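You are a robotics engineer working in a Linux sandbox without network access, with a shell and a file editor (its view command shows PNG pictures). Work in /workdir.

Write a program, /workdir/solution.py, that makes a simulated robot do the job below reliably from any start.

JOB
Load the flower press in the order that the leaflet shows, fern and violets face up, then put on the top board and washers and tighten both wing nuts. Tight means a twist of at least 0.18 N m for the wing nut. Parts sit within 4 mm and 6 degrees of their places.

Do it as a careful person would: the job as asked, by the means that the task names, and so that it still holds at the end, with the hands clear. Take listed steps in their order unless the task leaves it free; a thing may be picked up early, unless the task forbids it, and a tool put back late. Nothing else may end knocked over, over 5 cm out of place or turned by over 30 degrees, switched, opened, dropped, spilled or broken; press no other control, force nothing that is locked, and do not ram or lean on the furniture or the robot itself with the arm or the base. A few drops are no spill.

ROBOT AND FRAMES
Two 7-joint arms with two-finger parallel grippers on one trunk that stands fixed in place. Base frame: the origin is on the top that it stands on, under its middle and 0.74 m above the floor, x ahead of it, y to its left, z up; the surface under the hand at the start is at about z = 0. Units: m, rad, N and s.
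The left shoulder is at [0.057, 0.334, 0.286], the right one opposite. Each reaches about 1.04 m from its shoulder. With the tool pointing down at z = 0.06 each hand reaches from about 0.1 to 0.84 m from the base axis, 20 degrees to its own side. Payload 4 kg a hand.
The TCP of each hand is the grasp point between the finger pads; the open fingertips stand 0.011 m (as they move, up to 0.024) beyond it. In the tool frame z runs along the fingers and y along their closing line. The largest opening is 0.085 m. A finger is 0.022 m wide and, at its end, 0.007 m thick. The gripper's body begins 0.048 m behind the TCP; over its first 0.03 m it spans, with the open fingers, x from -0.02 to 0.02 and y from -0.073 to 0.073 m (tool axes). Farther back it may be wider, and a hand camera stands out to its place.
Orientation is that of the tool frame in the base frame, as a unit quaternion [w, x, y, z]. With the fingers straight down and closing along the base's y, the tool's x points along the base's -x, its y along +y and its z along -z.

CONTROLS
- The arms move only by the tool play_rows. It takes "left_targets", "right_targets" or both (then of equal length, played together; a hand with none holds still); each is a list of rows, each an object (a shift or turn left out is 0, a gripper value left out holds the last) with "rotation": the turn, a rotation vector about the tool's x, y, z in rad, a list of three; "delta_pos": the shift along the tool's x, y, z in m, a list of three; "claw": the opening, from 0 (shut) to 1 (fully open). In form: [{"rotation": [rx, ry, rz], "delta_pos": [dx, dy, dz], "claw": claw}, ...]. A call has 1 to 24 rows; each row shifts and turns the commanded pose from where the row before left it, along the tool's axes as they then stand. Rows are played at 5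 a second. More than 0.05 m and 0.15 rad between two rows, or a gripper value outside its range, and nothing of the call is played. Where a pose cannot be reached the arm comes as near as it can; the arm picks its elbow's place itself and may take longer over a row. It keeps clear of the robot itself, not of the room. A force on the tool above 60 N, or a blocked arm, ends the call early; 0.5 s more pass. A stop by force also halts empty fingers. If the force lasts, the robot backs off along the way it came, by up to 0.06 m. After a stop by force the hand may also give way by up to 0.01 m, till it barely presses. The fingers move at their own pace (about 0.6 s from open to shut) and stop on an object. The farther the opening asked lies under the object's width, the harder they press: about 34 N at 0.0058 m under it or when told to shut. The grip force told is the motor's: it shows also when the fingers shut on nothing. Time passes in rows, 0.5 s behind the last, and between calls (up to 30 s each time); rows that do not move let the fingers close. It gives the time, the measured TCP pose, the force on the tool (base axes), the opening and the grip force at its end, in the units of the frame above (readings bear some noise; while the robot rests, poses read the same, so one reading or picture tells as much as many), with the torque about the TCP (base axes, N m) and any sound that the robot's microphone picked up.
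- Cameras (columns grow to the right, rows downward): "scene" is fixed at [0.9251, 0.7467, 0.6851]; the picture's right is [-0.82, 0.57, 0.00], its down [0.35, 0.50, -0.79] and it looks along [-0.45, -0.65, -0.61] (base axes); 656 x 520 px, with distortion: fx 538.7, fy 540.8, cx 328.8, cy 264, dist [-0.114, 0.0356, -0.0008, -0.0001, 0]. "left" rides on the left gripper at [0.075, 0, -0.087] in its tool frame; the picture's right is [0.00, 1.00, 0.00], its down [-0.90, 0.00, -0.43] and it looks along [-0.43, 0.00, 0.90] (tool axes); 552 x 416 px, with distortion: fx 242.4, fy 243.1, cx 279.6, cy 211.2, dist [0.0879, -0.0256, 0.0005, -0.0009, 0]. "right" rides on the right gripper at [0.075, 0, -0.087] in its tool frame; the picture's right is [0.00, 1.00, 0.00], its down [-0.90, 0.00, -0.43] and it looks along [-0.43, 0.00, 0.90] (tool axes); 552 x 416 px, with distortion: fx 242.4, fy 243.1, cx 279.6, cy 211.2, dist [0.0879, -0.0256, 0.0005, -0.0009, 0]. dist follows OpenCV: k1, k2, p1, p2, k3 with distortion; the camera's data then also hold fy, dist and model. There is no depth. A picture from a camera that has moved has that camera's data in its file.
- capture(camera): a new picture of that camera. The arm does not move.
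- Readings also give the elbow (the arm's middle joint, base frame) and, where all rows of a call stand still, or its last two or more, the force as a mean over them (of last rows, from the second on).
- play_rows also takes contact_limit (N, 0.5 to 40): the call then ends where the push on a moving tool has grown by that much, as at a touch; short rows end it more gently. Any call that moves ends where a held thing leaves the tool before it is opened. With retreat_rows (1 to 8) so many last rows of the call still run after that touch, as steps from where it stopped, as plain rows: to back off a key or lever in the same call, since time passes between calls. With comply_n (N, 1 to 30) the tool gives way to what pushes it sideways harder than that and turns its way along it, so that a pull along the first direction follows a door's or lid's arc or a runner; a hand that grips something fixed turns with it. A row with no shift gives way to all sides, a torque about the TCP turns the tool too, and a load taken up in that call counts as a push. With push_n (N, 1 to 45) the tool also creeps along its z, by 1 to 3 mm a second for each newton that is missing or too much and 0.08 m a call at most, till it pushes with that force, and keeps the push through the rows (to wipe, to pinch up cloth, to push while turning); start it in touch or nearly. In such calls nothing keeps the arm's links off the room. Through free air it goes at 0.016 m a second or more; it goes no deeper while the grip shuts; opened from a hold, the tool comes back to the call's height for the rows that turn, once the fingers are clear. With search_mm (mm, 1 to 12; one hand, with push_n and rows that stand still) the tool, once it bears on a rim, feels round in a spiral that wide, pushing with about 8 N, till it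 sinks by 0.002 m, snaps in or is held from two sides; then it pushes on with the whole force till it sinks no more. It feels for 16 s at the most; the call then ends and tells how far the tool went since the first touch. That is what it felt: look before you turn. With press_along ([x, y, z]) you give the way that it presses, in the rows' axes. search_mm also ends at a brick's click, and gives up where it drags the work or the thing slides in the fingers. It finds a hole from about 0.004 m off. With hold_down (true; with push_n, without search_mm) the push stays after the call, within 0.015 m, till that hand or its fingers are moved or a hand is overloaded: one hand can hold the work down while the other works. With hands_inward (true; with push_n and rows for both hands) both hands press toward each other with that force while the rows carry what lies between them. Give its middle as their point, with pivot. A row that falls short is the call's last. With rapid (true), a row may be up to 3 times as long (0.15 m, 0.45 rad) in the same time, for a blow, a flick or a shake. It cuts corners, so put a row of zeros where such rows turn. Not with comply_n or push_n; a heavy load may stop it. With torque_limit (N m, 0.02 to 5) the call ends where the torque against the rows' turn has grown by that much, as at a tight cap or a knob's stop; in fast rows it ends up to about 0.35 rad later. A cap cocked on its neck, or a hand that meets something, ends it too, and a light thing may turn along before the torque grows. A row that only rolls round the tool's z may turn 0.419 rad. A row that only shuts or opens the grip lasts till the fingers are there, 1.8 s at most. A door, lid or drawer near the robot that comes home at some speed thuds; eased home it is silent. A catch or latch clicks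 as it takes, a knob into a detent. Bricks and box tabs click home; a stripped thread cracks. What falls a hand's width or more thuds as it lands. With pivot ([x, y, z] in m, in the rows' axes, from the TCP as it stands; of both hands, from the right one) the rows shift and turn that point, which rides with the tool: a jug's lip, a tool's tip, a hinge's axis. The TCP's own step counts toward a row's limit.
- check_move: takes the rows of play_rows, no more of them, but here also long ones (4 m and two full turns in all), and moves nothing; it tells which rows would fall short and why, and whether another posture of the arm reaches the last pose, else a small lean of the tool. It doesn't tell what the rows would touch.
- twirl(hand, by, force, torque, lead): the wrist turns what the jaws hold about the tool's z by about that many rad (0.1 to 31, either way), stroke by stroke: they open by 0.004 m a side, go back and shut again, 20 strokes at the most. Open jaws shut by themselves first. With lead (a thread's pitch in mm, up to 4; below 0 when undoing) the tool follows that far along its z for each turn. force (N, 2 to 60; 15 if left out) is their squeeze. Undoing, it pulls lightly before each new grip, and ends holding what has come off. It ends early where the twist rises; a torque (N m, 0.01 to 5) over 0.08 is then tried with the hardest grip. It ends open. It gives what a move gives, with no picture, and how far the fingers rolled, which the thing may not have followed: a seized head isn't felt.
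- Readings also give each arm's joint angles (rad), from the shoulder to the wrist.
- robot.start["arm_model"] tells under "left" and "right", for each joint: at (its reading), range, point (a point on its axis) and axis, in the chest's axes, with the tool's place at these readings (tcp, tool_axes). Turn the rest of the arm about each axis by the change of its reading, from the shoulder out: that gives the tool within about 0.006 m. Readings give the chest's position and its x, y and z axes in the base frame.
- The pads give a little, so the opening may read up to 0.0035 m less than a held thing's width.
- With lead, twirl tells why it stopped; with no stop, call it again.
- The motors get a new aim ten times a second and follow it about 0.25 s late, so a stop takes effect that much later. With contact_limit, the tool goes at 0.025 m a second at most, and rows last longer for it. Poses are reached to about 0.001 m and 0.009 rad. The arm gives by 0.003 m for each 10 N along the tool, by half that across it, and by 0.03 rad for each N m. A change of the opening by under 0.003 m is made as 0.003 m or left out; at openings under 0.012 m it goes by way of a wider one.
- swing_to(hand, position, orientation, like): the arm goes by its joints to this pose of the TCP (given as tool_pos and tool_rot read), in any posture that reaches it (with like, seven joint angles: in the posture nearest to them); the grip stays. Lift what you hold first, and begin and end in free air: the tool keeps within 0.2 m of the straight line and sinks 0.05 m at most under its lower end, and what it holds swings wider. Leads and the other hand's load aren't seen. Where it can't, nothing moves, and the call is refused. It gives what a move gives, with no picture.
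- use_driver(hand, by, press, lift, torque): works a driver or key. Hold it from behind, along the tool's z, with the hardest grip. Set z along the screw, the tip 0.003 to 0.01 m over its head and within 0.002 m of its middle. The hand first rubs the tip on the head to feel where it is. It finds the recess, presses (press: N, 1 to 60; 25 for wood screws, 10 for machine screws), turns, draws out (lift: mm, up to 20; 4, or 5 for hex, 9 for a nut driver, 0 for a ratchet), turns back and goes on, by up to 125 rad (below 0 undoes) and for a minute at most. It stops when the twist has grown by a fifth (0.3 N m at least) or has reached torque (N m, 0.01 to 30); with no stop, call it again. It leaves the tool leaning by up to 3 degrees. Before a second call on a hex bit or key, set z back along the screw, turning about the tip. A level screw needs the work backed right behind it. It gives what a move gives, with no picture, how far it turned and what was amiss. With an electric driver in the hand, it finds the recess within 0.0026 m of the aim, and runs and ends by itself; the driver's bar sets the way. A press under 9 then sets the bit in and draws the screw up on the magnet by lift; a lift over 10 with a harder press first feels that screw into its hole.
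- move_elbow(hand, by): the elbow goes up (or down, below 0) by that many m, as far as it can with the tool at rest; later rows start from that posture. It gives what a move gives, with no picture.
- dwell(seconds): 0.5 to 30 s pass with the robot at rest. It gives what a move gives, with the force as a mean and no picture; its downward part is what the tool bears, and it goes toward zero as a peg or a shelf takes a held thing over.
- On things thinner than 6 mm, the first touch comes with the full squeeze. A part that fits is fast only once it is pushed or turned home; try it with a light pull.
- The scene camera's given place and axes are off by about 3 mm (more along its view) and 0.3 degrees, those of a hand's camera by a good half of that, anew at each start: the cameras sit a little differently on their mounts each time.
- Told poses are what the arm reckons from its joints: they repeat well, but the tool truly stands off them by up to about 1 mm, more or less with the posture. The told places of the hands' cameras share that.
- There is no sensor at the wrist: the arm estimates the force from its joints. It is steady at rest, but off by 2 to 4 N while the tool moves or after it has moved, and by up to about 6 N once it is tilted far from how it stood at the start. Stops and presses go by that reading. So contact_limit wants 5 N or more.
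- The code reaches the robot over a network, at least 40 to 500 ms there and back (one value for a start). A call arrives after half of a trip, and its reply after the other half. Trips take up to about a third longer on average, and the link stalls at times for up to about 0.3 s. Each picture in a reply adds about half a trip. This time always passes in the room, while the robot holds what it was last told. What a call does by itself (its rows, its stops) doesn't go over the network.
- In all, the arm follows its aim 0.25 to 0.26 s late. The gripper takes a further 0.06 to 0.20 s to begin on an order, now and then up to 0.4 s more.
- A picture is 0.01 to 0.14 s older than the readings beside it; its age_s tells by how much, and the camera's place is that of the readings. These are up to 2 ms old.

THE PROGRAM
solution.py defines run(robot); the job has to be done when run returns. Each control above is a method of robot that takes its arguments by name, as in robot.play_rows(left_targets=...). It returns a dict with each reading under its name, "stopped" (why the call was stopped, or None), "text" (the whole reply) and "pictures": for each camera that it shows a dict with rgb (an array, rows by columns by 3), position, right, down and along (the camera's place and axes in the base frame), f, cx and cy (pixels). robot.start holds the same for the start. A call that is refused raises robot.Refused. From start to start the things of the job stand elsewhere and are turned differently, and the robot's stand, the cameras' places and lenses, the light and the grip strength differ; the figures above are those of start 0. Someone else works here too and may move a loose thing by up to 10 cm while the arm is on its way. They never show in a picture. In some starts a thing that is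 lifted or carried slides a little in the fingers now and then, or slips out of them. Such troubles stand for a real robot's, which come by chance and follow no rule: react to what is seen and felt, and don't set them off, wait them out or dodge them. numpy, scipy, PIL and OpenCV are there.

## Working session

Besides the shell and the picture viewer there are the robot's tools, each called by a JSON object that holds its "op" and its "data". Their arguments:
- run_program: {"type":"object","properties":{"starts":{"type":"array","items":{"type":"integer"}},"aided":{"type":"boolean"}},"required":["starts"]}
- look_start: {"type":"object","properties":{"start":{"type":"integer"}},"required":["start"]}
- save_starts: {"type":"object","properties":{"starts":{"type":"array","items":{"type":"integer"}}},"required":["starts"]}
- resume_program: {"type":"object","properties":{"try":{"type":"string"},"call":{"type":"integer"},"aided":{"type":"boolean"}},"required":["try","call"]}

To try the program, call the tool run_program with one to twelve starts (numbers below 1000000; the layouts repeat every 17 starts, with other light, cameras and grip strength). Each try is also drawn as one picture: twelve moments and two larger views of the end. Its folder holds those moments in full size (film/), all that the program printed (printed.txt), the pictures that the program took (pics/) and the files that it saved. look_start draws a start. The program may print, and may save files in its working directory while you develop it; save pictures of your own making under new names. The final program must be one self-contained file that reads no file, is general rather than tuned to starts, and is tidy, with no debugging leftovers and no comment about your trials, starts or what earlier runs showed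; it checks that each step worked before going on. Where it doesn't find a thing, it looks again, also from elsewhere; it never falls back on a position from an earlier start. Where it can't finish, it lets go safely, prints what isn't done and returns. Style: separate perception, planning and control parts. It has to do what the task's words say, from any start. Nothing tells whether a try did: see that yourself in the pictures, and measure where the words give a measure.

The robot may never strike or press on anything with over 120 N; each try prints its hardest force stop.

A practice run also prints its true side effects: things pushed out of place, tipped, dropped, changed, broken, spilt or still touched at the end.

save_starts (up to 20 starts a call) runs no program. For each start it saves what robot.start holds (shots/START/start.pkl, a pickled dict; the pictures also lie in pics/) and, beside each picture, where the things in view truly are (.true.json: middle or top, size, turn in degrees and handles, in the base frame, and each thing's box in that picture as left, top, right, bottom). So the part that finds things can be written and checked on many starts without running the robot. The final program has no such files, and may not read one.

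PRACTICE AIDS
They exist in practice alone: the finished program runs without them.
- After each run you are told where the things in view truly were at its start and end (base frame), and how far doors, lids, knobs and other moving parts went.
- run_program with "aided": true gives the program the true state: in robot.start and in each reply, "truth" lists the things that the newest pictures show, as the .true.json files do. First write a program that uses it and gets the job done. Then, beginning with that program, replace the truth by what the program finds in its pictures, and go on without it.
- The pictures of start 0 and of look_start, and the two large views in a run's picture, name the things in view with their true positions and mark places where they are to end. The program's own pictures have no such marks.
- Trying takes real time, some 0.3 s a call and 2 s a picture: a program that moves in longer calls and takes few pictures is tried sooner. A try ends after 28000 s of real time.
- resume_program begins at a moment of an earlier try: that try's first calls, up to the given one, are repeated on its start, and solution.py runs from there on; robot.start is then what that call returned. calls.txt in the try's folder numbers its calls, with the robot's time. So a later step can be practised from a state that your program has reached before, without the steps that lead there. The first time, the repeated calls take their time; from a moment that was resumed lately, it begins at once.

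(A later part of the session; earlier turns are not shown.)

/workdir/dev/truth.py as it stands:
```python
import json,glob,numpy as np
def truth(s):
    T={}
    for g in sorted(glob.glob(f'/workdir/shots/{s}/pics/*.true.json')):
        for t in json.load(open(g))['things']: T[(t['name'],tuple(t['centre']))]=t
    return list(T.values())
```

```bash
cd /workdir && ls && wc -l src/*.py && cat dev/build.sh && cat dev/trace.py && cat dev/env.py && cat dev/ed.py
```

```text
__pycache__
dev
pics
runs
shots
solution.py
src
src_bak1
start0
   177 src/00_common.py
   464 src/10_perception.py
   187 src/11_brass.py
   303 src/20_planning.py
   255 src/21_grasps.py
   346 src/30_control.py
   234 src/40_scout.py
   293 src/41_skills.py
   158 src/42_job.py
  2417 total
#!/bin/bash
# usage: dev/build.sh extra files... (appended after the src parts)
cd /workdir; cat src/*.py "$@" > solution.py; python3 -m py_compile solution.py && wc -l solution.py


# ---- dev tracing ----
import pickle, time, traceback, functools
np.set_printoptions(precision=1, suppress=True, linewidth=220)
W0=time.time(); LOG=[]; OUT=open('trace.txt','w'); G={}
def T(*a):
    print(f"{G['rd'].get('time_s',0):6.1f} w{time.time()-W0:5.0f}",*a,file=OUT,flush=True)
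def fmt(x):
    if isinstance(x,Body): return f"<{x.kind} {x.position*1000} y{np.degrees(x.yaw):.1f} t{np.degrees(x.tilt):.1f} r{np.degrees(np.arcsin(np.clip(x.axes[2,0],-1,1))):.0f} s{x.score:.2f}>"
    if isinstance(x,Arm): return x.name
    if isinstance(x,View): return f"V{getattr(x,'idx','')}"
    if isinstance(x,Option): return f"Opt({x.arm.name} {fmt(x.free[0])} c{x.cost:.0f})"
    if isinstance(x,Grasp): return f"Grasp({fmt(x.pose)} feel={x.feel} c{x.cost:.0f})"
    if isinstance(x,np.ndarray) and x.shape==(6,): return f"{x[:3]*1000}{np.degrees(x[3:])}"
    if isinstance(x,(float,np.floating)): return f"{x:.4f}"
    if isinstance(x,(tuple,list)): return '('+','.join(fmt(i) for i in x)+')'
    if callable(x) or hasattr(x,'__next__'): return '..'
    return str(x)
def traced(owner,name,extra=None,args=True):
    f=globals()[name] if owner is None else getattr(owner,name)
    @functools.wraps(f)
    def g(*a,**k):
        A=' '.join(fmt(x) for x in a if not isinstance(x,(Hands,Scout,Job))) if args else ''
        try: r=f(*a,**k)
        except Trouble as e:
            T('!!',name,A,type(e).__name__,e); raise
        T(name,A,'->',fmt(r),extra(*a) if extra else ''); return r
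    if owner is None: globals()[name]=g
    else: setattr(owner,name,g)
class Spy:
    def __init__(s,r): s.r=r; s.start=r.start; s.Refused=getattr(r,'Refused',Exception)
    def __getattr__(s,n):
        def f(**k):
            r=getattr(s.r,n)(**k)
            if n=='capture':
                LOG.append((k['camera'],r,{a:b for a,b in G['rd'].items() if a not in('pictures','truth','text','arm_model')}))
            elif n=='check_move':
                if 'every row' not in r['text']: T('   check:',r['text'][:200].replace('\n',' '))
            elif n=='dwell': pass
            elif n!='play_rows' or 'search_mm' in k: T('   ',n,r.get('stopped'),r['text'][:r['text'].find('time_s')][:500].replace('\n',' '))
            elif r.get('stopped') and 'as much as was asked' not in r['stopped']: T('    stop',r['stopped'][:150])
            G['calls']=G.get('calls',0)+1
            if 'microphone' in r['text'] or 'sound' in r['text'] or 'heard' in r['text']: T('    SOUND',[l for l in r['text'].split('\n') if 'sound' in l or 'heard' in l])
            return r
        return f
_look=Arm.look
def look(self):
    v=_look(self); v.idx=len(LOG)-1
    LOG[-1]+=(dict(mount=self.mount.copy(),gap=self.gap,tool=(v.tool.position,v.tool.axes),held=self.held and (self.held.position,self.held.axes,self.held.kind),press=(self.layout.press.position,self.layout.press.axes) if self.layout.press else None,stack=list(self.layout.stack)),)
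    return v
Arm.look=look
def TRACE():
    traced(None,'begin',lambda *a:'',False)
    traced(Arm,'settle',lambda s,p:'err '+fmt(s.pose-s.near(p)))
    traced(Arm,'lower',lambda s,p,*a:'err '+fmt(s.pose-s.near(p))+' F'+str(s.reading('wrist_force')))
    traced(Arm,'shut',lambda s,w,**k:f"gap {s.gap} F {s.reading('finger_force')} {fmt(s.pose)}"); traced(Arm,'sweep'); traced(Arm,'turn_tight',lambda s,*a:fmt(s.pose));  traced(Arm,'take_over'); traced(Arm,'hold',lambda s,*a:fmt(s.held)); traced(Arm,'feel_round',lambda s:fmt(s.pose)+' F'+str(s.reading('wrist_force')))
    traced(Arm,'close_on',lambda s,g:f"gap {s.gap} F {s.reading('finger_force')} J {np.array(s.reading('joint angles'))}")
    traced(Scout,'survey',lambda s:fmt([s.layout.leaflet,s.layout.press,*s.layout.racks])+str(len(s.layout.layers)))
    traced(Scout,'calibrate',lambda s,a:str(a.mount*1000))
    traced(Scout,'measure_press',lambda s,v:fmt(s.layout.press))
    traced(Scout,'search_press'); traced(Scout,'examine_layer'); traced(None,'find_fallen'); traced(None,'stud_in_bore'); traced(Arm,'note_miss',lambda s:fmt(s.held)); traced(Arm,'twist'); traced(Arm,'spin',lambda s,*a:f"{fmt(s.pose)} gap {s.gap} Tz {s.reading('wrist_torque')[2]} F {s.reading('wrist_force')} j7 {s.reading('joint angles')[6]}"); traced(Scout,'brass_spots'); traced(Scout,'note_stacked'); traced(Scout,'pinpoint_stud',lambda s,*a:fmt(s.layout.press)); 
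    for n in ('measure_nut_on_stud','has_gone_on','measure_brass','seen_on_stud','put_aside','set_down','hand_over'): traced(Hands,n)
    traced(Hands,'watch_held',lambda s,a:fmt(a.held)+f" p{np.degrees(upright_pitch(a.held)):.1f}")
    traced(Hands,'lift',lambda s,a,*_:fmt(a.held),False)
    for n in ('load_layer','put_on_stud','tighten'): traced(Job,n,lambda *a:'======')
def plain(x):
    if isinstance(x,Body): return ('B',x.position.tolist(),x.axes.tolist(),x.kind,float(x.score))
    if isinstance(x,np.ndarray): return ('A',x.tolist())
    if isinstance(x,list): return [plain(i) for i in x]
    return x
def unplain(x):
    if isinstance(x,tuple): return Body(np.array(x[1]),np.array(x[2]),x[3],x[4]) if x[0]=='B' else np.array(x[1])
    if isinstance(x,list): return [unplain(i) for i in x]
    return x
def state(job):
    return dict(layout={k:plain(v) for k,v in vars(job.layout).items()},brass=plain(job.scout.brass),
                arms=[{k:plain(getattr(a,k)) for k in ('offset','command','mount','held','parked')} for a in job.arms])
def restore(job,s):
    for k,v in s['layout'].items(): setattr(job.layout,k,unplain(v))
    job.scout.brass=unplain(s['brass'])
    for a,d in zip(job.arms,s['arms']):
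        for k,v in d.items(): setattr(a,k,unplain(v))
STATES={}
_persist=Job.persist
def persist(self,step,*a):
    STATES[G.get('calls',0)]=state(self); T('@call',G.get('calls',0),step.__name__,*a); return _persist(self,step,*a)
Job.persist=persist
_init=Job.__init__
def init(self,robot):
    _init(self,robot); G['rd']=self.arms[0].readings; G['job']=self
Job.__init__=init
_run=run
def run(robot):
    G['rd']={}; TRACE(); t0=time.process_time()
    try: (G.get('main') or _run)(Spy(robot))
    except Exception: traceback.print_exc(file=OUT); print(traceback.format_exc()[-200:])
    finally:
        print('robot time',G['rd'].get('time_s'),'cpu',round(time.process_time()-t0),'pics',len(LOG)); OUT.flush()
        pickle.dump(LOG,open('log.pkl','wb')); pickle.dump(STATES,open('states.pkl','wb'))
import glob,sys,pickle,time
sys.path.insert(0,'/workdir/dev')
exec(''.join(open(f).read() for f in sorted(glob.glob('/workdir/src/*.py'))))
from sheet import tile
from truth import truth
np.set_printoptions(precision=2,suppress=True,linewidth=200)
def hand_view(pic,gap=0.085):
    v=View(pic); v.gap=gap
    m=Body(CAMERA_OFFSET,np.column_stack([[0,1,0],unit(np.array([-0.9017,0,-0.4324])),unit(np.array([-0.4324,0,0.9017]))]))
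    ax=v.camera.axes@m.axes.T; v.tool=Body(v.camera.position-ax@CAMERA_OFFSET,ax); return v
def draw_box(im,view,b,col=(0,255,0),k=1):
    pts,_=box_outline(b.kind,b.to_local(view.eye))
    for p in view.project(b.to_world(pts)): cv2.circle(im,tuple(((p+0.5)*k-0.5).round().astype(int).tolist()),1,col,-1)
_L={}
def load(run):
    if run not in _L: _L[run]=pickle.load(open(f'/workdir/runs/{run}/log.pkl','rb'))
    return _L[run]
def lv(run,i):
    e=load(run)[i]; cam=e[0]; v=View(e[1]['pictures'][cam])
    if cam=='scene': v.info={}; v.truth=e[1].get('truth'); return v
    d=e[3]; v.tool=Body(*d['tool']); v.camera=v.camera.moved(d['mount'][:3],d['mount'][3:])
    v=v.behind(*(v.tool.to_world(p) for p in finger_parts(d['gap']))); v.info=d; v.rd=e[2]; v.truth=e[1].get('truth'); v.cam=cam
    v.held=Body(*d['held']) if d['held'] else None
    v.press=Body(*d['press'],'press base') if d['press'] else None
    return v
def up(v,k=2): return cv2.resize(np.clip(v.rgb,0,255).astype(np.uint8),None,fx=k,fy=k,interpolation=cv2.INTER_CUBIC)
def save(im,name='dev/a.png'): cv2.imwrite('/workdir/'+name,im[...,::-1])
def F(x): return f"<{x.kind} {np.round(x.position*1000,1)} y{np.degrees(x.yaw):.1f} t{np.degrees(x.tilt):.1f} s{x.score:.2f}>" if x is not None else 'None'
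def tr(v,name): return [t for t in (v.truth or []) if t['name']==name]
def show_edges(v,body,reach=0.006,k=2):
    im=up(v,k); im[cv2.resize(v.hidden,im.shape[1::-1],interpolation=cv2.INTER_NEAREST)>0,2]=200
    e=find_edges(v,body,reach); draw_box(im,v,body,k=k)
    if e:
        for p,w in zip(e.pixels,e.weights): cv2.circle(im,tuple(((p+0.5)*k-0.5).round().astype(int).tolist()),2,(255,int(255*(1-w)),0),-1)
    return im
def crop(v,parts,centre=None,half=0.03,n=300):
    c=v.project(centre if centre is not None else middle_of(parts[0])); s=v.pixel_size(centre if centre is not None else middle_of(parts[0])); z=n/(2*half/s)
    pix=c+ (np.stack(np.meshgrid(*[np.arange(n)]*2),-1)-n/2)/z
    im=cv2.remap(np.clip(v.rgb,0,255).astype(np.uint8),pix[...,0].astype(np.float32),pix[...,1].astype(np.float32),cv2.INTER_CUBIC)
    im=np.clip(255*(im/255.)**0.7,0,255).astype(np.uint8)
    for part,col in zip(parts,[(0,255,0),(0,255,255),(255,0,255)]):
        for piece in BRASS_SHAPES[part.kind]:
            q=((v.project(part.to_world(piece))-c)*z+n/2).astype(np.float32)
            cv2.polylines(im,[np.int32(cv2.convexHull(q)*16)],True,col,1,cv2.LINE_AA,4)
    return im
def layout_of(s,stack=True):
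    T=truth(s); L=Layout()
    t=[t for t in T if 'base' in t['name']][0]; L.press=Body.level(*t['centre'][:2],0.02,np.radians(t['yaw']),'press base')
    st=pickle.load(open(f'/workdir/shots/{s}/start.pkl','rb')); v=View(st['pictures']['scene']); L.leaflet=find_leaflet(v)
    for t in T:
        if 'rack' in t['name']:
            r=Body.level(*t['centre'][:2],RACK_SIZE[2],np.radians(t['yaw']),'rack')
            if sum(r.to_local(q['centre'])[0] for q in T if q['name'] in LAYER_SIZE and np.linalg.norm(r.position-q['centre'])<0.17)<0: r.axes=r.axes@turn_z(np.pi)
            L.racks.append(r)
    if stack: L.stack=['vent card','fern blotter','cover blotter','vent card','violet blotter','cover blotter','vent card','top board']
    return L
def sub(path,old,new,count=1):
    s=open(path).read(); assert s.count(old)>=1,(path,old[:60]); open(path,'w').write(s.replace(old,new,count))
def between(path,a,b,new):
    s=open(path).read(); i=s.index(a); j=s.index(b,i+1) if b else len(s); open(path,'w').write(s[:i]+new+s[j:])
C,P,B,PL,GR,CT,SC,SK,JB=('/workdir/src/'+n+'.py' for n in '00_common 10_perception 11_brass 20_planning 21_grasps 30_control 40_scout 41_skills 42_job'.split())
TR='/workdir/dev/trace.py'
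```

```bash
cd /workdir && cat src/00_common.py src/10_perception.py
```

```text
"""Load a flower press as its leaflet shows and tighten both wing nuts.

The file has four parts: perception (pictures to poses), planning (reach, clearance, routes and
grasps), control (arm motions) and the job, which strings them together and checks every step.

Lengths are in metres and angles in radians. A tool pose is the vector (x, y, z, yaw, pitch, roll):
with all angles zero the fingers point straight down and the hand's camera is on the robot's side of
them; a positive pitch lifts that camera.
"""
import copy
import itertools
from contextlib import suppress
from dataclasses import dataclass, field
from functools import cache, cached_property

import cv2
import numpy as np
from scipy import ndimage
from scipy.optimize import least_squares, linear_sum_assignment, minimize
from scipy.spatial.transform import Rotation

# ======================================================================================
# Dimensions and small helpers
# ======================================================================================

BASE_SIZE = (0.196, 0.076, 0.020)
STUD_OFFSET = 0.072                 # from the middle of the press to each stud
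STUD_RADIUS, STUD_TOP = 0.003, 0.064
RACK_SIZE = (0.260, 0.316, 0.006)   # the plate; its rails run along the second axis
RAIL_TOP, RAIL_WIDTH, RAIL_SPACING = 0.014, 0.010, 0.090
RAILS_MIDDLE = 0.026                # from the middle of the plate
PEG_COLLAR = 0.0142                 # the height at which a washer lies on its peg
LEAFLET_WIDTH, LEAFLET_LENGTH, LEAFLET_LEAN = 0.42, 0.305, np.radians(30)
LAYER_SIZE = {"vent card": (0.172, 0.050, 0.003),
              "fern blotter": (0.172, 0.050, 0.002),
              "violet blotter": (0.172, 0.050, 0.002),
              "cover blotter": (0.172, 0.050, 0.002),
              "top board": (0.196, 0.054, 0.012)}
LAYER_COUNT = {"vent card": 3, "cover blotter": 2, "fern blotter": 1, "violet blotter": 1, "top board": 1}
SETTLING = 0.0001                   # a stacked layer adds this much less than its thickness
FULL_STACK = sum((LAYER_SIZE[kind][2] - SETTLING) * count for kind, count in LAYER_COUNT.items())
WASHER_RADIUS, WASHER_BORE, WASHER_THICKNESS = 0.009, 0.0033, 0.0016
HUB_RADIUS, HUB_HEIGHT, NUT_BORE = 0.007, 0.010, 0.003
NUT_SPAN, NUT_HEIGHT, WING_THICKNESS = 0.036, 0.019, 0.003
WING_OUTLINE = np.array([(5.7, 1.8), (12.2, 4.3), (18.0, 12.0), (17.8, 17.0), (14.3, 19.0),
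                         (9.3, 16.2), (5.7, 9.7)]) / 1000     # (out from the axis, up from the foot)
WING_TIP_HEIGHT = 0.0145            # middle of the flat on a wing's tip
FREE_RUN = 0.007                    # a nut slides this far onto its stud before the thread takes

SIDES = {"left": 1, "right": -1}
MAX_GAP = 0.085
PAD_HALF_WIDTH = 0.011
CAMERA_OFFSET = np.array([0.0751, 0.0, -0.0875])
CAMERA_AXIS = np.array([-0.4302, 0.0, 0.9027])
UP = np.array([0.0, 0.0, 1.0])


class Trouble(Exception):
    """A step did not work out; the caller may look again and retry it."""


class NoWay(Trouble):
    """An arm cannot get to a pose; it has not moved."""


class NotThere(Trouble):
    """A closer look does not show the thing that was expected."""


class BadGrip(Trouble):
    """A held thing does not sit in the fingers as it should."""


def wrap(angle, period=2 * np.pi):
    return (angle + period / 2) % period - period / 2


def unit(vector):
    return vector / np.maximum(np.linalg.norm(vector, axis=-1, keepdims=True), 1e-12)


def heading(angle):
    return np.array([np.cos(angle), np.sin(angle), 0.0])


def turn(rotation_vector):
    return cv2.Rodrigues(np.asarray(rotation_vector, float))[0]


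def turn_z(angle):
    c, s = np.cos(angle), np.sin(angle)
    return np.array([[c, -s, 0.0], [s, c, 0.0], [0.0, 0.0, 1.0]])


def tool_axes(pose):
    """The tool's x, y and z as columns, for one pose or for an array of poses."""
    return Rotation.from_euler("ZYX", np.asarray(pose, float)[..., 3:] + [0, np.pi, 0]).as_matrix()


def tool_pose(position, axes, near_yaw=0.0):
    """The inverse of tool_axes, with the yaw on the branch nearest to near_yaw."""
    yaw, pitch, roll = Rotation.from_matrix(axes @ np.diag([-1.0, 1.0, -1.0])).as_euler("ZYX")
    return np.array([*position, near_yaw + wrap(yaw - near_yaw), pitch, -roll])


def shifted(pose, shift):
    return np.concatenate([pose[:3] + shift, pose[3:]])


def raised(pose, height):
    return shifted(pose, height * UP)


def backed(pose, distance):
    """This pose, drawn back along the fingers."""
    return shifted(pose, -distance * tool_axes(pose)[:, 2])


def fingertip_depth(gap):
    """How far the fingertips stand beyond the TCP at this opening."""
    return np.interp(gap, [0.0, 0.017, 0.036, 0.050, 0.064, 0.075, 0.085],
                     [0.0240, 0.0242, 0.0229, 0.0210, 0.0178, 0.0145, 0.0108])


@dataclass(eq=False)
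class Body:
    """The pose of a thing: a point of it and its axes (as columns)."""
    position: np.ndarray
    axes: np.ndarray
    kind: str = ""
    score: float = 0.0

    @classmethod
    def level(cls, x, y, z, yaw, kind="", score=0.0):
        return cls(np.array([x, y, z], float), turn_z(yaw), kind, score)

    @property
    def yaw(self):
        return np.arctan2(self.axes[1, 0], self.axes[0, 0])

    @property
    def tilt(self):
        return np.arccos(np.clip(self.axes[2, 2], -1, 1))

    def to_world(self, points):
        return self.position + np.asarray(points, float) @ self.axes.T

    def to_local(self, points):
        return (np.asarray(points, float) - self.position) @ self.axes

    def moved(self, shift, rotation_vector):
        """This pose after a shift and a turn, both given in its own axes."""
        return Body(self.to_world(shift), self.axes @ turn(rotation_vector), self.kind, self.score)

    def seen_from(self, frame):
        return Body(frame.to_local(self.position), frame.axes.T @ self.axes, self.kind, self.score)

    def carried_by(self, frame):
        return Body(frame.to_world(self.position), frame.axes @ self.axes, self.kind, self.score)


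TOOL_IN_CAMERA = Body(np.zeros(3), np.eye(3)).seen_from(
    Body(CAMERA_OFFSET, np.column_stack([[0, 1, 0], np.cross(CAMERA_AXIS, [0, 1, 0]), CAMERA_AXIS])))


def apart(a, b):
    return np.linalg.norm((a.position - b.position)[:2])


def tool_frame(pose):
    return Body(np.array(pose[:3]), tool_axes(pose))


def pose_for(held, target):
    """The tool pose that brings a held thing, given in tool axes, to target."""
    axes = target.axes @ held.axes.T
    return tool_pose(target.position - axes @ held.position, axes)


# ======================================================================================
# Perception: pictures and colours
# ======================================================================================

# A tone is log(red / green), log(green / blue) and the mean log brightness.
MATERIALS = [("table", 0.15, 0.26, 4.98), ("rack", 0.01, 0.02, 4.62), ("wood", 0.27, 0.16, 4.38),
             ("vent card", 0.26, 0.43, 4.90), ("cover blotter", 0.03, 0.05, 5.40),
             ("fern blotter", -0.19, 0.34, 5.06), ("fern blotter", -0.33, 0.42, 4.35),
             ("violet blotter", 0.29, -0.05, 5.28), ("violet blotter", 0.30, -0.50, 4.55),
             ("brass", 0.27, 0.85, 4.40), ("dark", 0.06, 0.10, 3.20)]
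MATERIAL_TONES = np.array([row[1:] for row in MATERIALS], np.float32)
TONE_SPREAD = np.array([0.05, 0.06, 0.24], np.float32)
WORK_AREA = np.array([[-0.10, -0.70], [0.95, 0.70]])


def tone_of(colours):
    logs = np.log(colours + 4)
    return np.stack([logs[..., 0] - logs[..., 1], logs[..., 1] - logs[..., 2], logs.mean(axis=-1)], axis=-1)


def material_costs(tones):
    return (((tones[..., None, :] - MATERIAL_TONES) / TONE_SPREAD) ** 2).sum(axis=-1)


def material_of(kind):
    return "wood" if kind in ("top board", "press base", "closed press") else kind


def pixel_values(image, pixels):
    flat = pixels.reshape(-1, 2).astype(np.float32)
    padded = np.resize(flat, (-(-len(flat) // 1024), 1024, 2))
    values = cv2.remap(image, padded, None, cv2.INTER_LINEAR, borderMode=cv2.BORDER_REPLICATE)
    return values.reshape(-1, *image.shape[2:])[:len(flat)].reshape(*pixels.shape[:-1], *image.shape[2:])


class View:
    """A picture with the place of its camera and, for a hand's camera, of the tool."""

    def __init__(self, picture):
        self.rgb = picture["rgb"].astype(np.float32)
        self.camera = Body(np.array(picture["position"], float),
                           np.column_stack([picture[axis] for axis in ("right", "down", "along")]))
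        self.focal = np.array([picture["f"], picture.get("fy", picture["f"])])
        self.centre = np.array([picture["cx"], picture["cy"]])
        self.distortion = np.array(picture.get("dist", np.zeros(5)), float)
        self.hidden = np.zeros(self.rgb.shape[:2], np.uint8)
        self.tool = None

    @property
    def eye(self):
        return self.camera.position

    def project(self, points, camera=None):
        local = (camera or self.camera).to_local(points)
        flat = np.clip(local[..., :2] / np.maximum(local[..., 2:], 1e-3), -1.35, 1.35)
        x, y = flat[..., 0], flat[..., 1]
        k1, k2, p1, p2, k3 = self.distortion
        r2 = x * x + y * y
        scale = 1 + r2 * (k1 + r2 * (k2 + r2 * k3)) + 2 * (p1 * y + p2 * x)
        return np.stack([x * scale + p2 * r2, y * scale + p1 * r2], axis=-1) * self.focal + self.centre

    def ray(self, pixel):
        flat = cv2.undistortPoints(((pixel - self.centre) / self.focal).reshape(1, 1, 2), np.eye(3), self.distortion)
        return self.camera.axes @ unit(np.append(flat[0, 0], 1.0))

    def inside(self, pixels, margin=1):
        return ((pixels >= margin) & (pixels <= np.array(self.rgb.shape[1::-1]) - 1 - margin)).all(axis=-1)

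    def sees(self, points, margin=1):
        """Whether the points are in the picture and not behind what is known to hide them."""
        pixels = self.project(points)
        seen = self.inside(pixels, margin) & (self.camera.to_local(points)[..., 2] > 0.02)
        return seen & (pixel_values(self.hidden, pixels) == 0)

    def pixel_size(self, point):
        return self.camera.to_local(point)[2] / self.focal[0]

    def behind(self, *things):
        """This view, with what lies behind these convex things (given by their corners) left out."""
        view = copy.copy(self)
        mask = np.zeros_like(self.hidden)
        for corners in things:
            cv2.fillConvexPoly(mask, cv2.convexHull(self.project(corners).round().astype(np.int32)), 255)
        view.hidden = self.hidden | cv2.dilate(mask, np.ones((5, 5)))
        return view

    @cached_property
    def cast(self):
        """How the tones in this picture differ from the usual ones, judged by what stands on the table."""
        ground = ground_grid(0.012, 0.0).reshape(-1, 3)
        ground = ground[self.sees(ground) & (np.linalg.norm(ground - [0.45, 0, 0], axis=1) < 0.55)]
        cast = np.zeros(3, np.float32)
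        tones = tone_of(pixel_values(self.rgb, self.project(ground))) if len(ground) else np.zeros((0, 3))
        for _ in range(6):
            nearest = material_costs(tones - cast).argmin(axis=1)
            plain = nearest < 2
            if plain.sum() > 20:
                cast = np.median(tones[plain] - MATERIAL_TONES[nearest[plain]], axis=0).astype(np.float32)
        return cast

    @cached_property
    def tones(self):
        return tone_of(cv2.GaussianBlur(self.rgb, (0, 0), 0.7)) - self.cast

    @cached_property
    def shares(self):
        costs = material_costs(self.tones)
        odds = np.exp(-0.5 * (costs - costs.min(axis=-1, keepdims=True)))
        return odds / odds.sum(axis=-1, keepdims=True)

    def share(self, *materials):
        """For each pixel, how surely it shows one of these materials."""
        return self.shares[..., [row[0] in materials for row in MATERIALS]].sum(axis=-1)

    def share_at(self, points, *materials):
        points = points[self.sees(points)]
        return pixel_values(self.share(*materials), self.project(points)).mean() if len(points) else 0.0


def finger_parts(gap):
    """The corners of the fingers' pads and links, in tool axes."""
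    tip, inner = fingertip_depth(gap), gap / 2
    pad = [(x, inner + y, tip + z) for x in (-0.011, 0.011)
           for y, z in ((0, 0), (0.007, 0), (0, -0.038), (0.014, -0.034))]
    link = [(x, y, z) for x in (-0.019, 0.019)
            for y, z in ((inner + 0.002, tip - 0.040), (inner + 0.016, tip - 0.034), (0.012, -0.070),
                         (inner + 0.034, tip - 0.055), (0.070, -0.070))]
    palm = [(x, y, z) for x, z in ((0.019, -0.048), (-0.019, -0.048), (0.037, -0.078)) for y in (0, 0.035)]
    return [np.array(part) * [1, side, 1] for part in (pad, link, palm) for side in (1, -1)]


def ground_grid(step, height):
    x, y = np.meshgrid(*(np.arange(low, high, step) for low, high in WORK_AREA.T))
    return np.stack([x, y, np.full_like(x, height)], axis=-1)


# ======================================================================================
# Perception: the leaflet
# ======================================================================================

PANEL_PITCH = np.array([0.0803, -0.0873])
FIRST_PANEL = np.array([-0.1605, 0.2265])
PANEL_SLOPE = -0.3                  # of the layers that the panels show
PRINTED_TONES = {"vent card": (0.27, 0.55, -0.50), "cover blotter": (0.0, 0.04, -0.12),
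                 "fern blotter": (-0.25, 0.28, -0.45), "violet blotter": (0.28, -0.08, -0.42),
                 "top board": (0.25, 0.08, -1.05)}          # against the paper


def panel_middle(index):
    return FIRST_PANEL + PANEL_PITCH * [index % 5, index // 5]


def leaflet_pattern(step):
    """Points on the leaflet with the brightness that its print has there."""
    def at(u, v):
        return int(1000 * u + 500 * LEAFLET_WIDTH), int(1000 * v)

    sheet = np.ones(at(LEAFLET_WIDTH / 2, LEAFLET_LENGTH)[::-1], np.float32)
    cv2.rectangle(sheet, at(-0.195, 0.274), at(0.016, 0.295), 0.6, -1)
    cv2.rectangle(sheet, at(0.047, 0.018), at(0.195, 0.074), 0.25, -1)
    cv2.line(sheet, at(-0.080, 0.060), at(0.0, 0.036), 0.25, 40)
    for index in range(11):
        u, v = panel_middle(index)
        cv2.line(sheet, at(u - 0.022, v - 0.005), at(u + 0.022, v - 0.019), 0.6, 25)
    u, v = (grid.ravel() for grid in np.meshgrid(np.arange(step / 2, LEAFLET_WIDTH, step),
                                                 np.arange(step / 2, LEAFLET_LENGTH, step)))
    brightness = pixel_values(cv2.GaussianBlur(sheet, (0, 0), 450 * step), 1000 * np.column_stack([u, v]))
    return np.column_stack([u - LEAFLET_WIDTH / 2, v, 0 * u]), unit(brightness - brightness.mean())


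def leaflet_at(x, y, yaw):
    return Body(np.array([x, y, 0.0]), turn_z(yaw) @ turn([np.pi / 2 - LEAFLET_LEAN, 0, 0]), "leaflet")


def find_leaflet(view):
    """The leaflet's pose, with the likeness of the picture to its print as the score."""
    def likeness(feet, yaw, pattern, grey):
        pixels = view.project(feet[:, None] + leaflet_at(0, 0, yaw).to_world(pattern[0]))
< truncated lines 358-366 >
...nge(0, 360, 10)):
        facing = feet[unit(view.eye - feet) @ leaflet_at(0, 0, yaw).axes[:, 2] > 0.25]
        if len(facing):
            scores = likeness(facing, yaw, coarse, blurred)
            guesses += [(scores[i], *facing[i, :2], yaw) for i in np.argsort(-scores)[:3]]
    sharp, fine, best = cv2.GaussianBlur(grey, (0, 0), 1.5), leaflet_pattern(0.008), Body.level(0, 0, 0, 0)
    for _, *guess in sorted(guesses, reverse=True)[:12]:
        guess, score = climb(lambda p: likeness(np.array([[p[0], p[1], 0]]), p[2], fine, sharp)[0],
                             np.array(guess), np.array([0.012, 0.012, 0.08]), 120)
        if score > best.score:
            best = leaflet_at(*guess)
            best.score = score
    return best


def read_leaflet(view, leaflet, kinds):
    """Orders these layers as the panels show them. Also tells how badly the worst panel matches."""
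    def tone_along(middle, reach, shift):
        along = np.linspace(-reach, reach, 21)
        spots = np.vstack([middle + np.column_stack([along, PANEL_SLOPE * along + shift + across])
                           for across in (-0.0015, 0.0, 0.0015)])
        return tone_of(pixel_values(view.rgb, view.project(leaflet.to_world(np.c_[spots, 0 * spots[:, 0]]))).mean(0))

    def costs_at(shift):
        tones = np.array([tone_along(panel_middle(index), 0.022, shift) - tone_along(panel_middle(index), 0.010, 0.020)
                          for index in range(1, len(kinds) + 1)])
        return np.linalg.norm((tones[:, None] - [PRINTED_TONES[kind] for kind in kinds]) / [0.1, 0.13, 0.25], axis=-1)

    readings = []
    for costs in map(costs_at, np.linspace(-0.004, 0.004, 9)):
        panels, chosen = linear_sum_assignment(costs)
        readings.append((costs[panels, chosen].sum(), [kinds[i] for i in chosen], costs[panels, chosen].max()))
    return min(readings)[1:]


def climb(score, start, steps, tries):
    """Maximises score from start by the simplex method. Returns the place and its score."""
    result = minimize(lambda x: -score(start + x * steps), np.zeros(len(start)), method="Nelder-Mead",
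                      options={"initial_simplex": np.eye(len(start) + 1, len(start), -1), "maxfev": tries,
                               "xatol": 0.02, "fatol": np.inf})
    return start + result.x * steps, -result.fun


# ======================================================================================
# Perception: the boxes, which are the press base, the layers and the racks
# ======================================================================================

BOX_SIZE = {**LAYER_SIZE, "press base": BASE_SIZE, "closed press": BASE_SIZE, "rack": RACK_SIZE}
LYING = np.array([0.02, 0.02, 0, 0, 0, 0.2])        # how far a pose may be off, for each freedom
HELD = np.array([0.006, 0.0005, 0.003, 0.01, 0.08, 0.01])
ANYHOW = np.array([0.02, 0.02, 0.01, 0.15, 0.15, 0.2])
BLOOM = 0.27                        # bright areas look this many pixels too wide
MOUNT_SPREAD = np.array([0.0012, 0.0012, 0.004, 0.002, 0.002, 0.002])


def in_plain_sight(view, leaflet, points):
    """Whether the view shows these points, with neither the fingers nor the leaflet in front of them."""
    if leaflet is None:
        return view.sees(points)
    near, far = leaflet.to_local(view.eye), leaflet.to_local(points)
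    crossing = near + (far - near) * (near[2] / np.where(far[..., 2:] == near[2], 1e-9, near[2] - far[..., 2:]))
    on_sheet = np.abs(crossing[..., :2] - [0, LEAFLET_LENGTH / 2]) < np.array([LEAFLET_WIDTH, LEAFLET_LENGTH]) / 2 + 0.006
    return view.sees(points) & ~(on_sheet.all(axis=-1) & (near[2] * far[..., 2] < 0))


def find_boxes(view, leaflet, kind, top, count, under=()):
    """The likeliest places for a level box of this kind, with its top at that height, under these materials."""
    step, size = 0.005, np.array(BOX_SIZE[kind])
    ground = ground_grid(step, top)
    materials = (material_of(kind), *under)
    evidence = np.where(in_plain_sight(view, leaflet, ground),
                        pixel_values(view.share(*materials), view.project(ground)), 0.3)
    half = int(np.hypot(*size[:2]) / 2 / step) + 6
    offsets = np.stack(np.meshgrid(*[np.arange(-half, half + 1) * step] * 2), axis=-1)
    yaws, scores = np.radians(np.arange(0, 180, 5)), []
    for yaw in yaws:
        excess = (np.abs(offsets @ turn_z(yaw)[:2, :2]) - size[:2] / 2).max(axis=-1)
        within, around = (excess < 0) & (excess > -0.035), (excess > 0.003) & (excess < 0.022)
        scores.append(cv2.filter2D(evidence, -1, within / within.sum() - around / around.sum(),
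                                   borderType=cv2.BORDER_CONSTANT))
    best, best_yaw, found = np.max(scores, axis=0), yaws[np.argmax(scores, axis=0)], []
    while len(found) < count and best.max() > 0.25:
        peak = np.unravel_index(best.argmax(), best.shape)
        found.append(Body.level(*ground[peak][:2], top, best_yaw[peak], kind, best[peak]))
        best[(np.abs(found[-1].to_local(ground)[..., :2]) < size[:2] * 0.7).all(axis=-1)] = 0
    return found


def corners_of(body):
    """The corners of a box, whose own point is the middle of its top, or of a brass part."""
    if body.kind in BRASS_CORNERS:
        return body.to_world(BRASS_CORNERS[body.kind])
    return body.to_world(np.array(list(itertools.product((-0.5, 0.5), (-0.5, 0.5), (-1, 0)))) * BOX_SIZE[body.kind])


def box_outline(kind, eye):
    """Points on the outline that a box shows to the eye, with the outward direction at each.

    The top board's sides merge with its shadow, so only its top face counts. The closed press has
    the sides of its base and the ends of its top board.
    """
    size, points, outward = BOX_SIZE[kind], [], []
    bevel = 0.001 if size is BASE_SIZE else 0.0
    for axis, sign in itertools.product((0, 1), (1, -1)):
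        side = np.zeros((24 if axis else 12, 3))
        side[:, axis] = sign * size[axis] / 2
        side[:, 1 - axis] = np.linspace(-1, 1, len(side)) * (size[1 - axis] / 2 - 0.005)
        side[:, 2] = bevel - size[2] if sign * eye[axis] > size[axis] / 2 and kind != "top board" else -bevel
        if kind == "closed press" and axis == 0:
            side[:, 1:] = side[:, 1:] * [0.6, 0] + [0, FULL_STACK]
        points.append(side)
        outward.append(np.tile(sign * np.eye(3)[axis], (len(side), 1)))
    return np.vstack(points), np.vstack(outward)


@dataclass
class Edges:
    """Where points of a box's outline were found in a view."""
    view: View
    points: np.ndarray
    on_end: np.ndarray
    pixels: np.ndarray
    normals: np.ndarray
    weights: np.ndarray

    def misses(self, body, camera=None):
        return ((self.view.project(body.to_world(self.points), camera) - self.pixels) * self.normals).sum(axis=1)


def find_edges(view, body, reach):
    """Searches across the expected outline, within reach, for the edge of the box's own colour."""
    points, outward = box_outline(body.kind, body.to_local(view.eye))
    seen = view.sees(body.to_world(points), 3)
    points, outward = points[seen], outward[seen]
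    if len(points) < 8:
        return None
    pixels = view.project(body.to_world(points))
    along = unit(view.project(body.to_world(points + 0.001 * np.cross(UP, outward))) - pixels)
    normals = along[:, ::-1] * [1, -1]
    normals *= np.sign(((view.project(body.to_world(points + 0.001 * outward)) - pixels) * normals).sum(axis=1))[:, None]

    span = max(2.0, reach / view.pixel_size(body.position))
    offsets = np.arange(-span - 4, span + 4, 0.5)
    lines = pixels[:, None] + offsets[:, None] * normals[:, None]
    colours = np.mean([pixel_values(view.rgb, lines + aside * along[:, None]) for aside in (-1.5, -0.5, 0.5, 1.5)], 0)
    inner = body.to_world(np.maximum(points, [-1, -1, 0]) - 0.005 * outward)
    inner = inner[view.sees(inner)] if view.sees(inner).sum() > 4 else inner
    own = np.median(tone_of(pixel_values(view.rgb, view.project(inner))), axis=0)
    difference = tone_of(colours) - own
    alike = np.exp(-0.5 * ((difference / [0.09, 0.11, 0.45]) ** 2).sum(axis=-1))
    if BOX_SIZE[body.kind] is BASE_SIZE:
        alike[difference[..., 2] < -0.15] = 1.0     # its shaded sides
    slope = np.linalg.norm(ndimage.gaussian_filter1d(colours, 1.2, axis=1, order=1), axis=-1)
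    merit = (slope * np.roll(alike, 5, axis=1) * (1 - 0.7 * np.roll(alike, -5, axis=1))
             * (slope >= ndimage.maximum_filter1d(slope, 3, axis=1)) * np.exp(-0.5 * (offsets / span) ** 2))
    rows, best = np.arange(len(points)), merit[:, 5:-5].argmax(axis=1) + 5
    before, peak, after = (slope[rows, best + shift] for shift in (-1, 0, 1))
    found = offsets[best] + np.clip(0.25 * (after - before) / np.maximum(2 * peak - before - after, 1e-6), -0.5, 0.5)
    found += BLOOM * np.sign((colours[rows, best + 4] - colours[rows, best - 4]).sum(axis=1))
    return Edges(view, points, outward[:, 0] != 0, pixels + found[:, None] * normals, normals,
                 np.minimum(1.0, merit[rows, best] / 1.2))


def best_change(misses, spread, tolerance):
    """The change of the freedoms that best cancels misses(change), heeding their spread and not strays."""
    free = spread > 0

    def change(scaled):
        return np.eye(len(spread))[free].T @ scaled * spread

    def residuals(scaled):
        errors, weights = misses(change(scaled))
        return np.concatenate([weights * np.sign(errors) * np.sqrt(np.log1p((errors / tolerance) ** 2)), scaled])

    return change(least_squares(residuals, np.zeros(free.sum()), method="lm", diff_step=None, xtol=1e-4).x)


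def fit_box(views, guess, spread=LYING, reach=0.012):
    """Fits a box to its outline in these views. The score is the part of the outline that was found."""
    body, edges = guess, []
    for stage in (1.0, 0.6, 0.3, 0.1):
        edges = [found for found in (find_edges(view, body, reach * stage) for view in views) if found]
        if not edges:
            return Body(guess.position, guess.axes, guess.kind, 0.0)
        weights = np.concatenate([found.weights for found in edges])
        change = best_change(lambda c: (np.concatenate([found.misses(guess.moved(c[:3], c[3:])) for found in edges]),
                                        weights), spread, 0.4 + 2.5 * stage)
        body = guess.moved(change[:3], change[3:])
    hits = np.concatenate([(np.abs(found.misses(body)) < 1.2) * found.weights for found in edges])
    on_end = np.concatenate([found.on_end for found in edges])
    body.score = min(hits[part].sum() / max(part.sum(), least) for part, least in ((on_end, 8), (~on_end, 14)))
    return body


def lies_at(view, expected):
    """Whether the view shows this box within a few millimetres of where it is expected."""
    box = fit_box([view], expected, np.array([0.004, 0.004, 0.003, 0.015, 0.06, 0.04]), 0.006)
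    error = np.abs(corners_of(box) - corners_of(expected)).max(axis=0)
    return bool(box.score > 0.5 and has_its_colour(view, box) and (error < [0.004, 0.004, 0.005]).all())


def has_its_colour(view, body):
    size = BOX_SIZE[body.kind]
    rim = [(u * size[0], side * (size[1] / 2 - 0.005), 0) for u in np.linspace(-0.46, 0.46, 15) for side in (1, -1)]
    materials = (body.kind, "rack") if body.kind == "cover blotter" else (material_of(body.kind),)
    return view.share_at(body.to_world(rim), *materials) > 0.5


def recognise_box(views, leaflet, guess, spread=LYING, under=()):
    """The box that was last known to be at guess, also if it has been moved a little; else None."""
    def attempts():
        yield guess
        nearby = find_boxes(views[0], leaflet, guess.kind, guess.position[2], 3, under)
        yield from (box for box in nearby if np.linalg.norm(box.position - guess.position) < 0.14)

    for attempt in attempts():
        box = fit_box(views, attempt, spread)
        if box.score > 0.55 and has_its_colour(views[0], box):
            return box
    return None


def shows_its_print(view, layer):
    """Whether a blotter has the dark fern or violets on its upper face."""
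    points = layer.to_world([(x, y, 0) for x in np.linspace(-0.06, 0.06, 40) for y in np.linspace(-0.018, 0.018, 12)])
    brightness = pixel_values(view.tones[..., 2], view.project(points[view.sees(points)]))
    return np.percentile(brightness, 85) - np.percentile(brightness, 5) > 0.25


def find_fallen(views, leaflet, guess):
    """A layer near guess that may lie at any height and slope, from two views; None if they show none."""
    half = np.array(LAYER_SIZE[guess.kind][:2]) / 2
    grid = np.array([(x, y) for x in np.arange(-0.114, 0.115, 0.006) for y in np.arange(-0.042, 0.043, 0.004)])
    excess = (np.abs(grid) - half).max(axis=1)
    within, around = (excess < -0.001) & (excess > -0.012), (excess > 0.001) & (excess < 0.012)
    points = np.column_stack([grid, np.zeros(len(grid))])[within | around]
    weights = (within / within.sum() - around / around.sum())[within | around]
    shares = [np.where(view.hidden, np.float32(0.4), view.share(material_of(guess.kind))) for view in views]

    def support(layer):
        seen = [pixel_values(share, view.project(layer.to_world(points))) for view, share in zip(views, shares)]
        return np.mean(seen, axis=0) @ weights - apart(layer, guess)

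    def improved(start):
        change, _ = climb(lambda c: support(start.moved(c[:3], c[3:])), np.zeros(6), np.repeat([0.008, 0.12], 3), 400)
        return start.moved(change[:3], change[3:])

    starts = [box.moved(np.zeros(3), [0, slope, 0]) for top in (0.004, 0.018, 0.035, 0.05, 0.068)
              for box in find_boxes(views[0], leaflet, guess.kind, top, 3) if apart(box, guess) < 0.15
              for slope in (-0.3, 0, 0.3)]
    rough = max(map(improved, sorted([guess, *starts], key=support)[-4:]), key=support)
    layer = fit_box(views, improved(rough), ANYHOW, 0.006)
    if layer.tilt < 0.035:
        layer.axes = turn_z(layer.yaw)
    return layer if layer.score > 0.45 and has_its_colour(views[0], layer) else None


def fit_mount(views, press):
    """How a hand's camera sits off its told place, from views of the press base from several sides."""
    mount = np.zeros(6)
    body = press
    told = [view.camera for view in views]
    for reach in (0.004, 0.002, 0.001):
        edges = [find_edges(view, body, reach) for view in views]
        weights = np.concatenate([found.weights for found in edges])

        def misses(change):
            moved = press.moved(change[:3], change[3:6])
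            return np.concatenate([found.misses(moved, camera.moved(change[6:9], change[9:]))
                                   for found, camera in zip(edges, told)]), weights

        change = best_change(misses, np.concatenate([LYING + [0, 0, 0.0005, 0, 0, 0], MOUNT_SPREAD]), 0.4 + 300 * reach)
        body, mount = press.moved(change[:3], change[3:6]), change[6:]
        for view, camera in zip(views, told):
            view.camera = camera.moved(mount[:3], mount[3:])
    return mount
```

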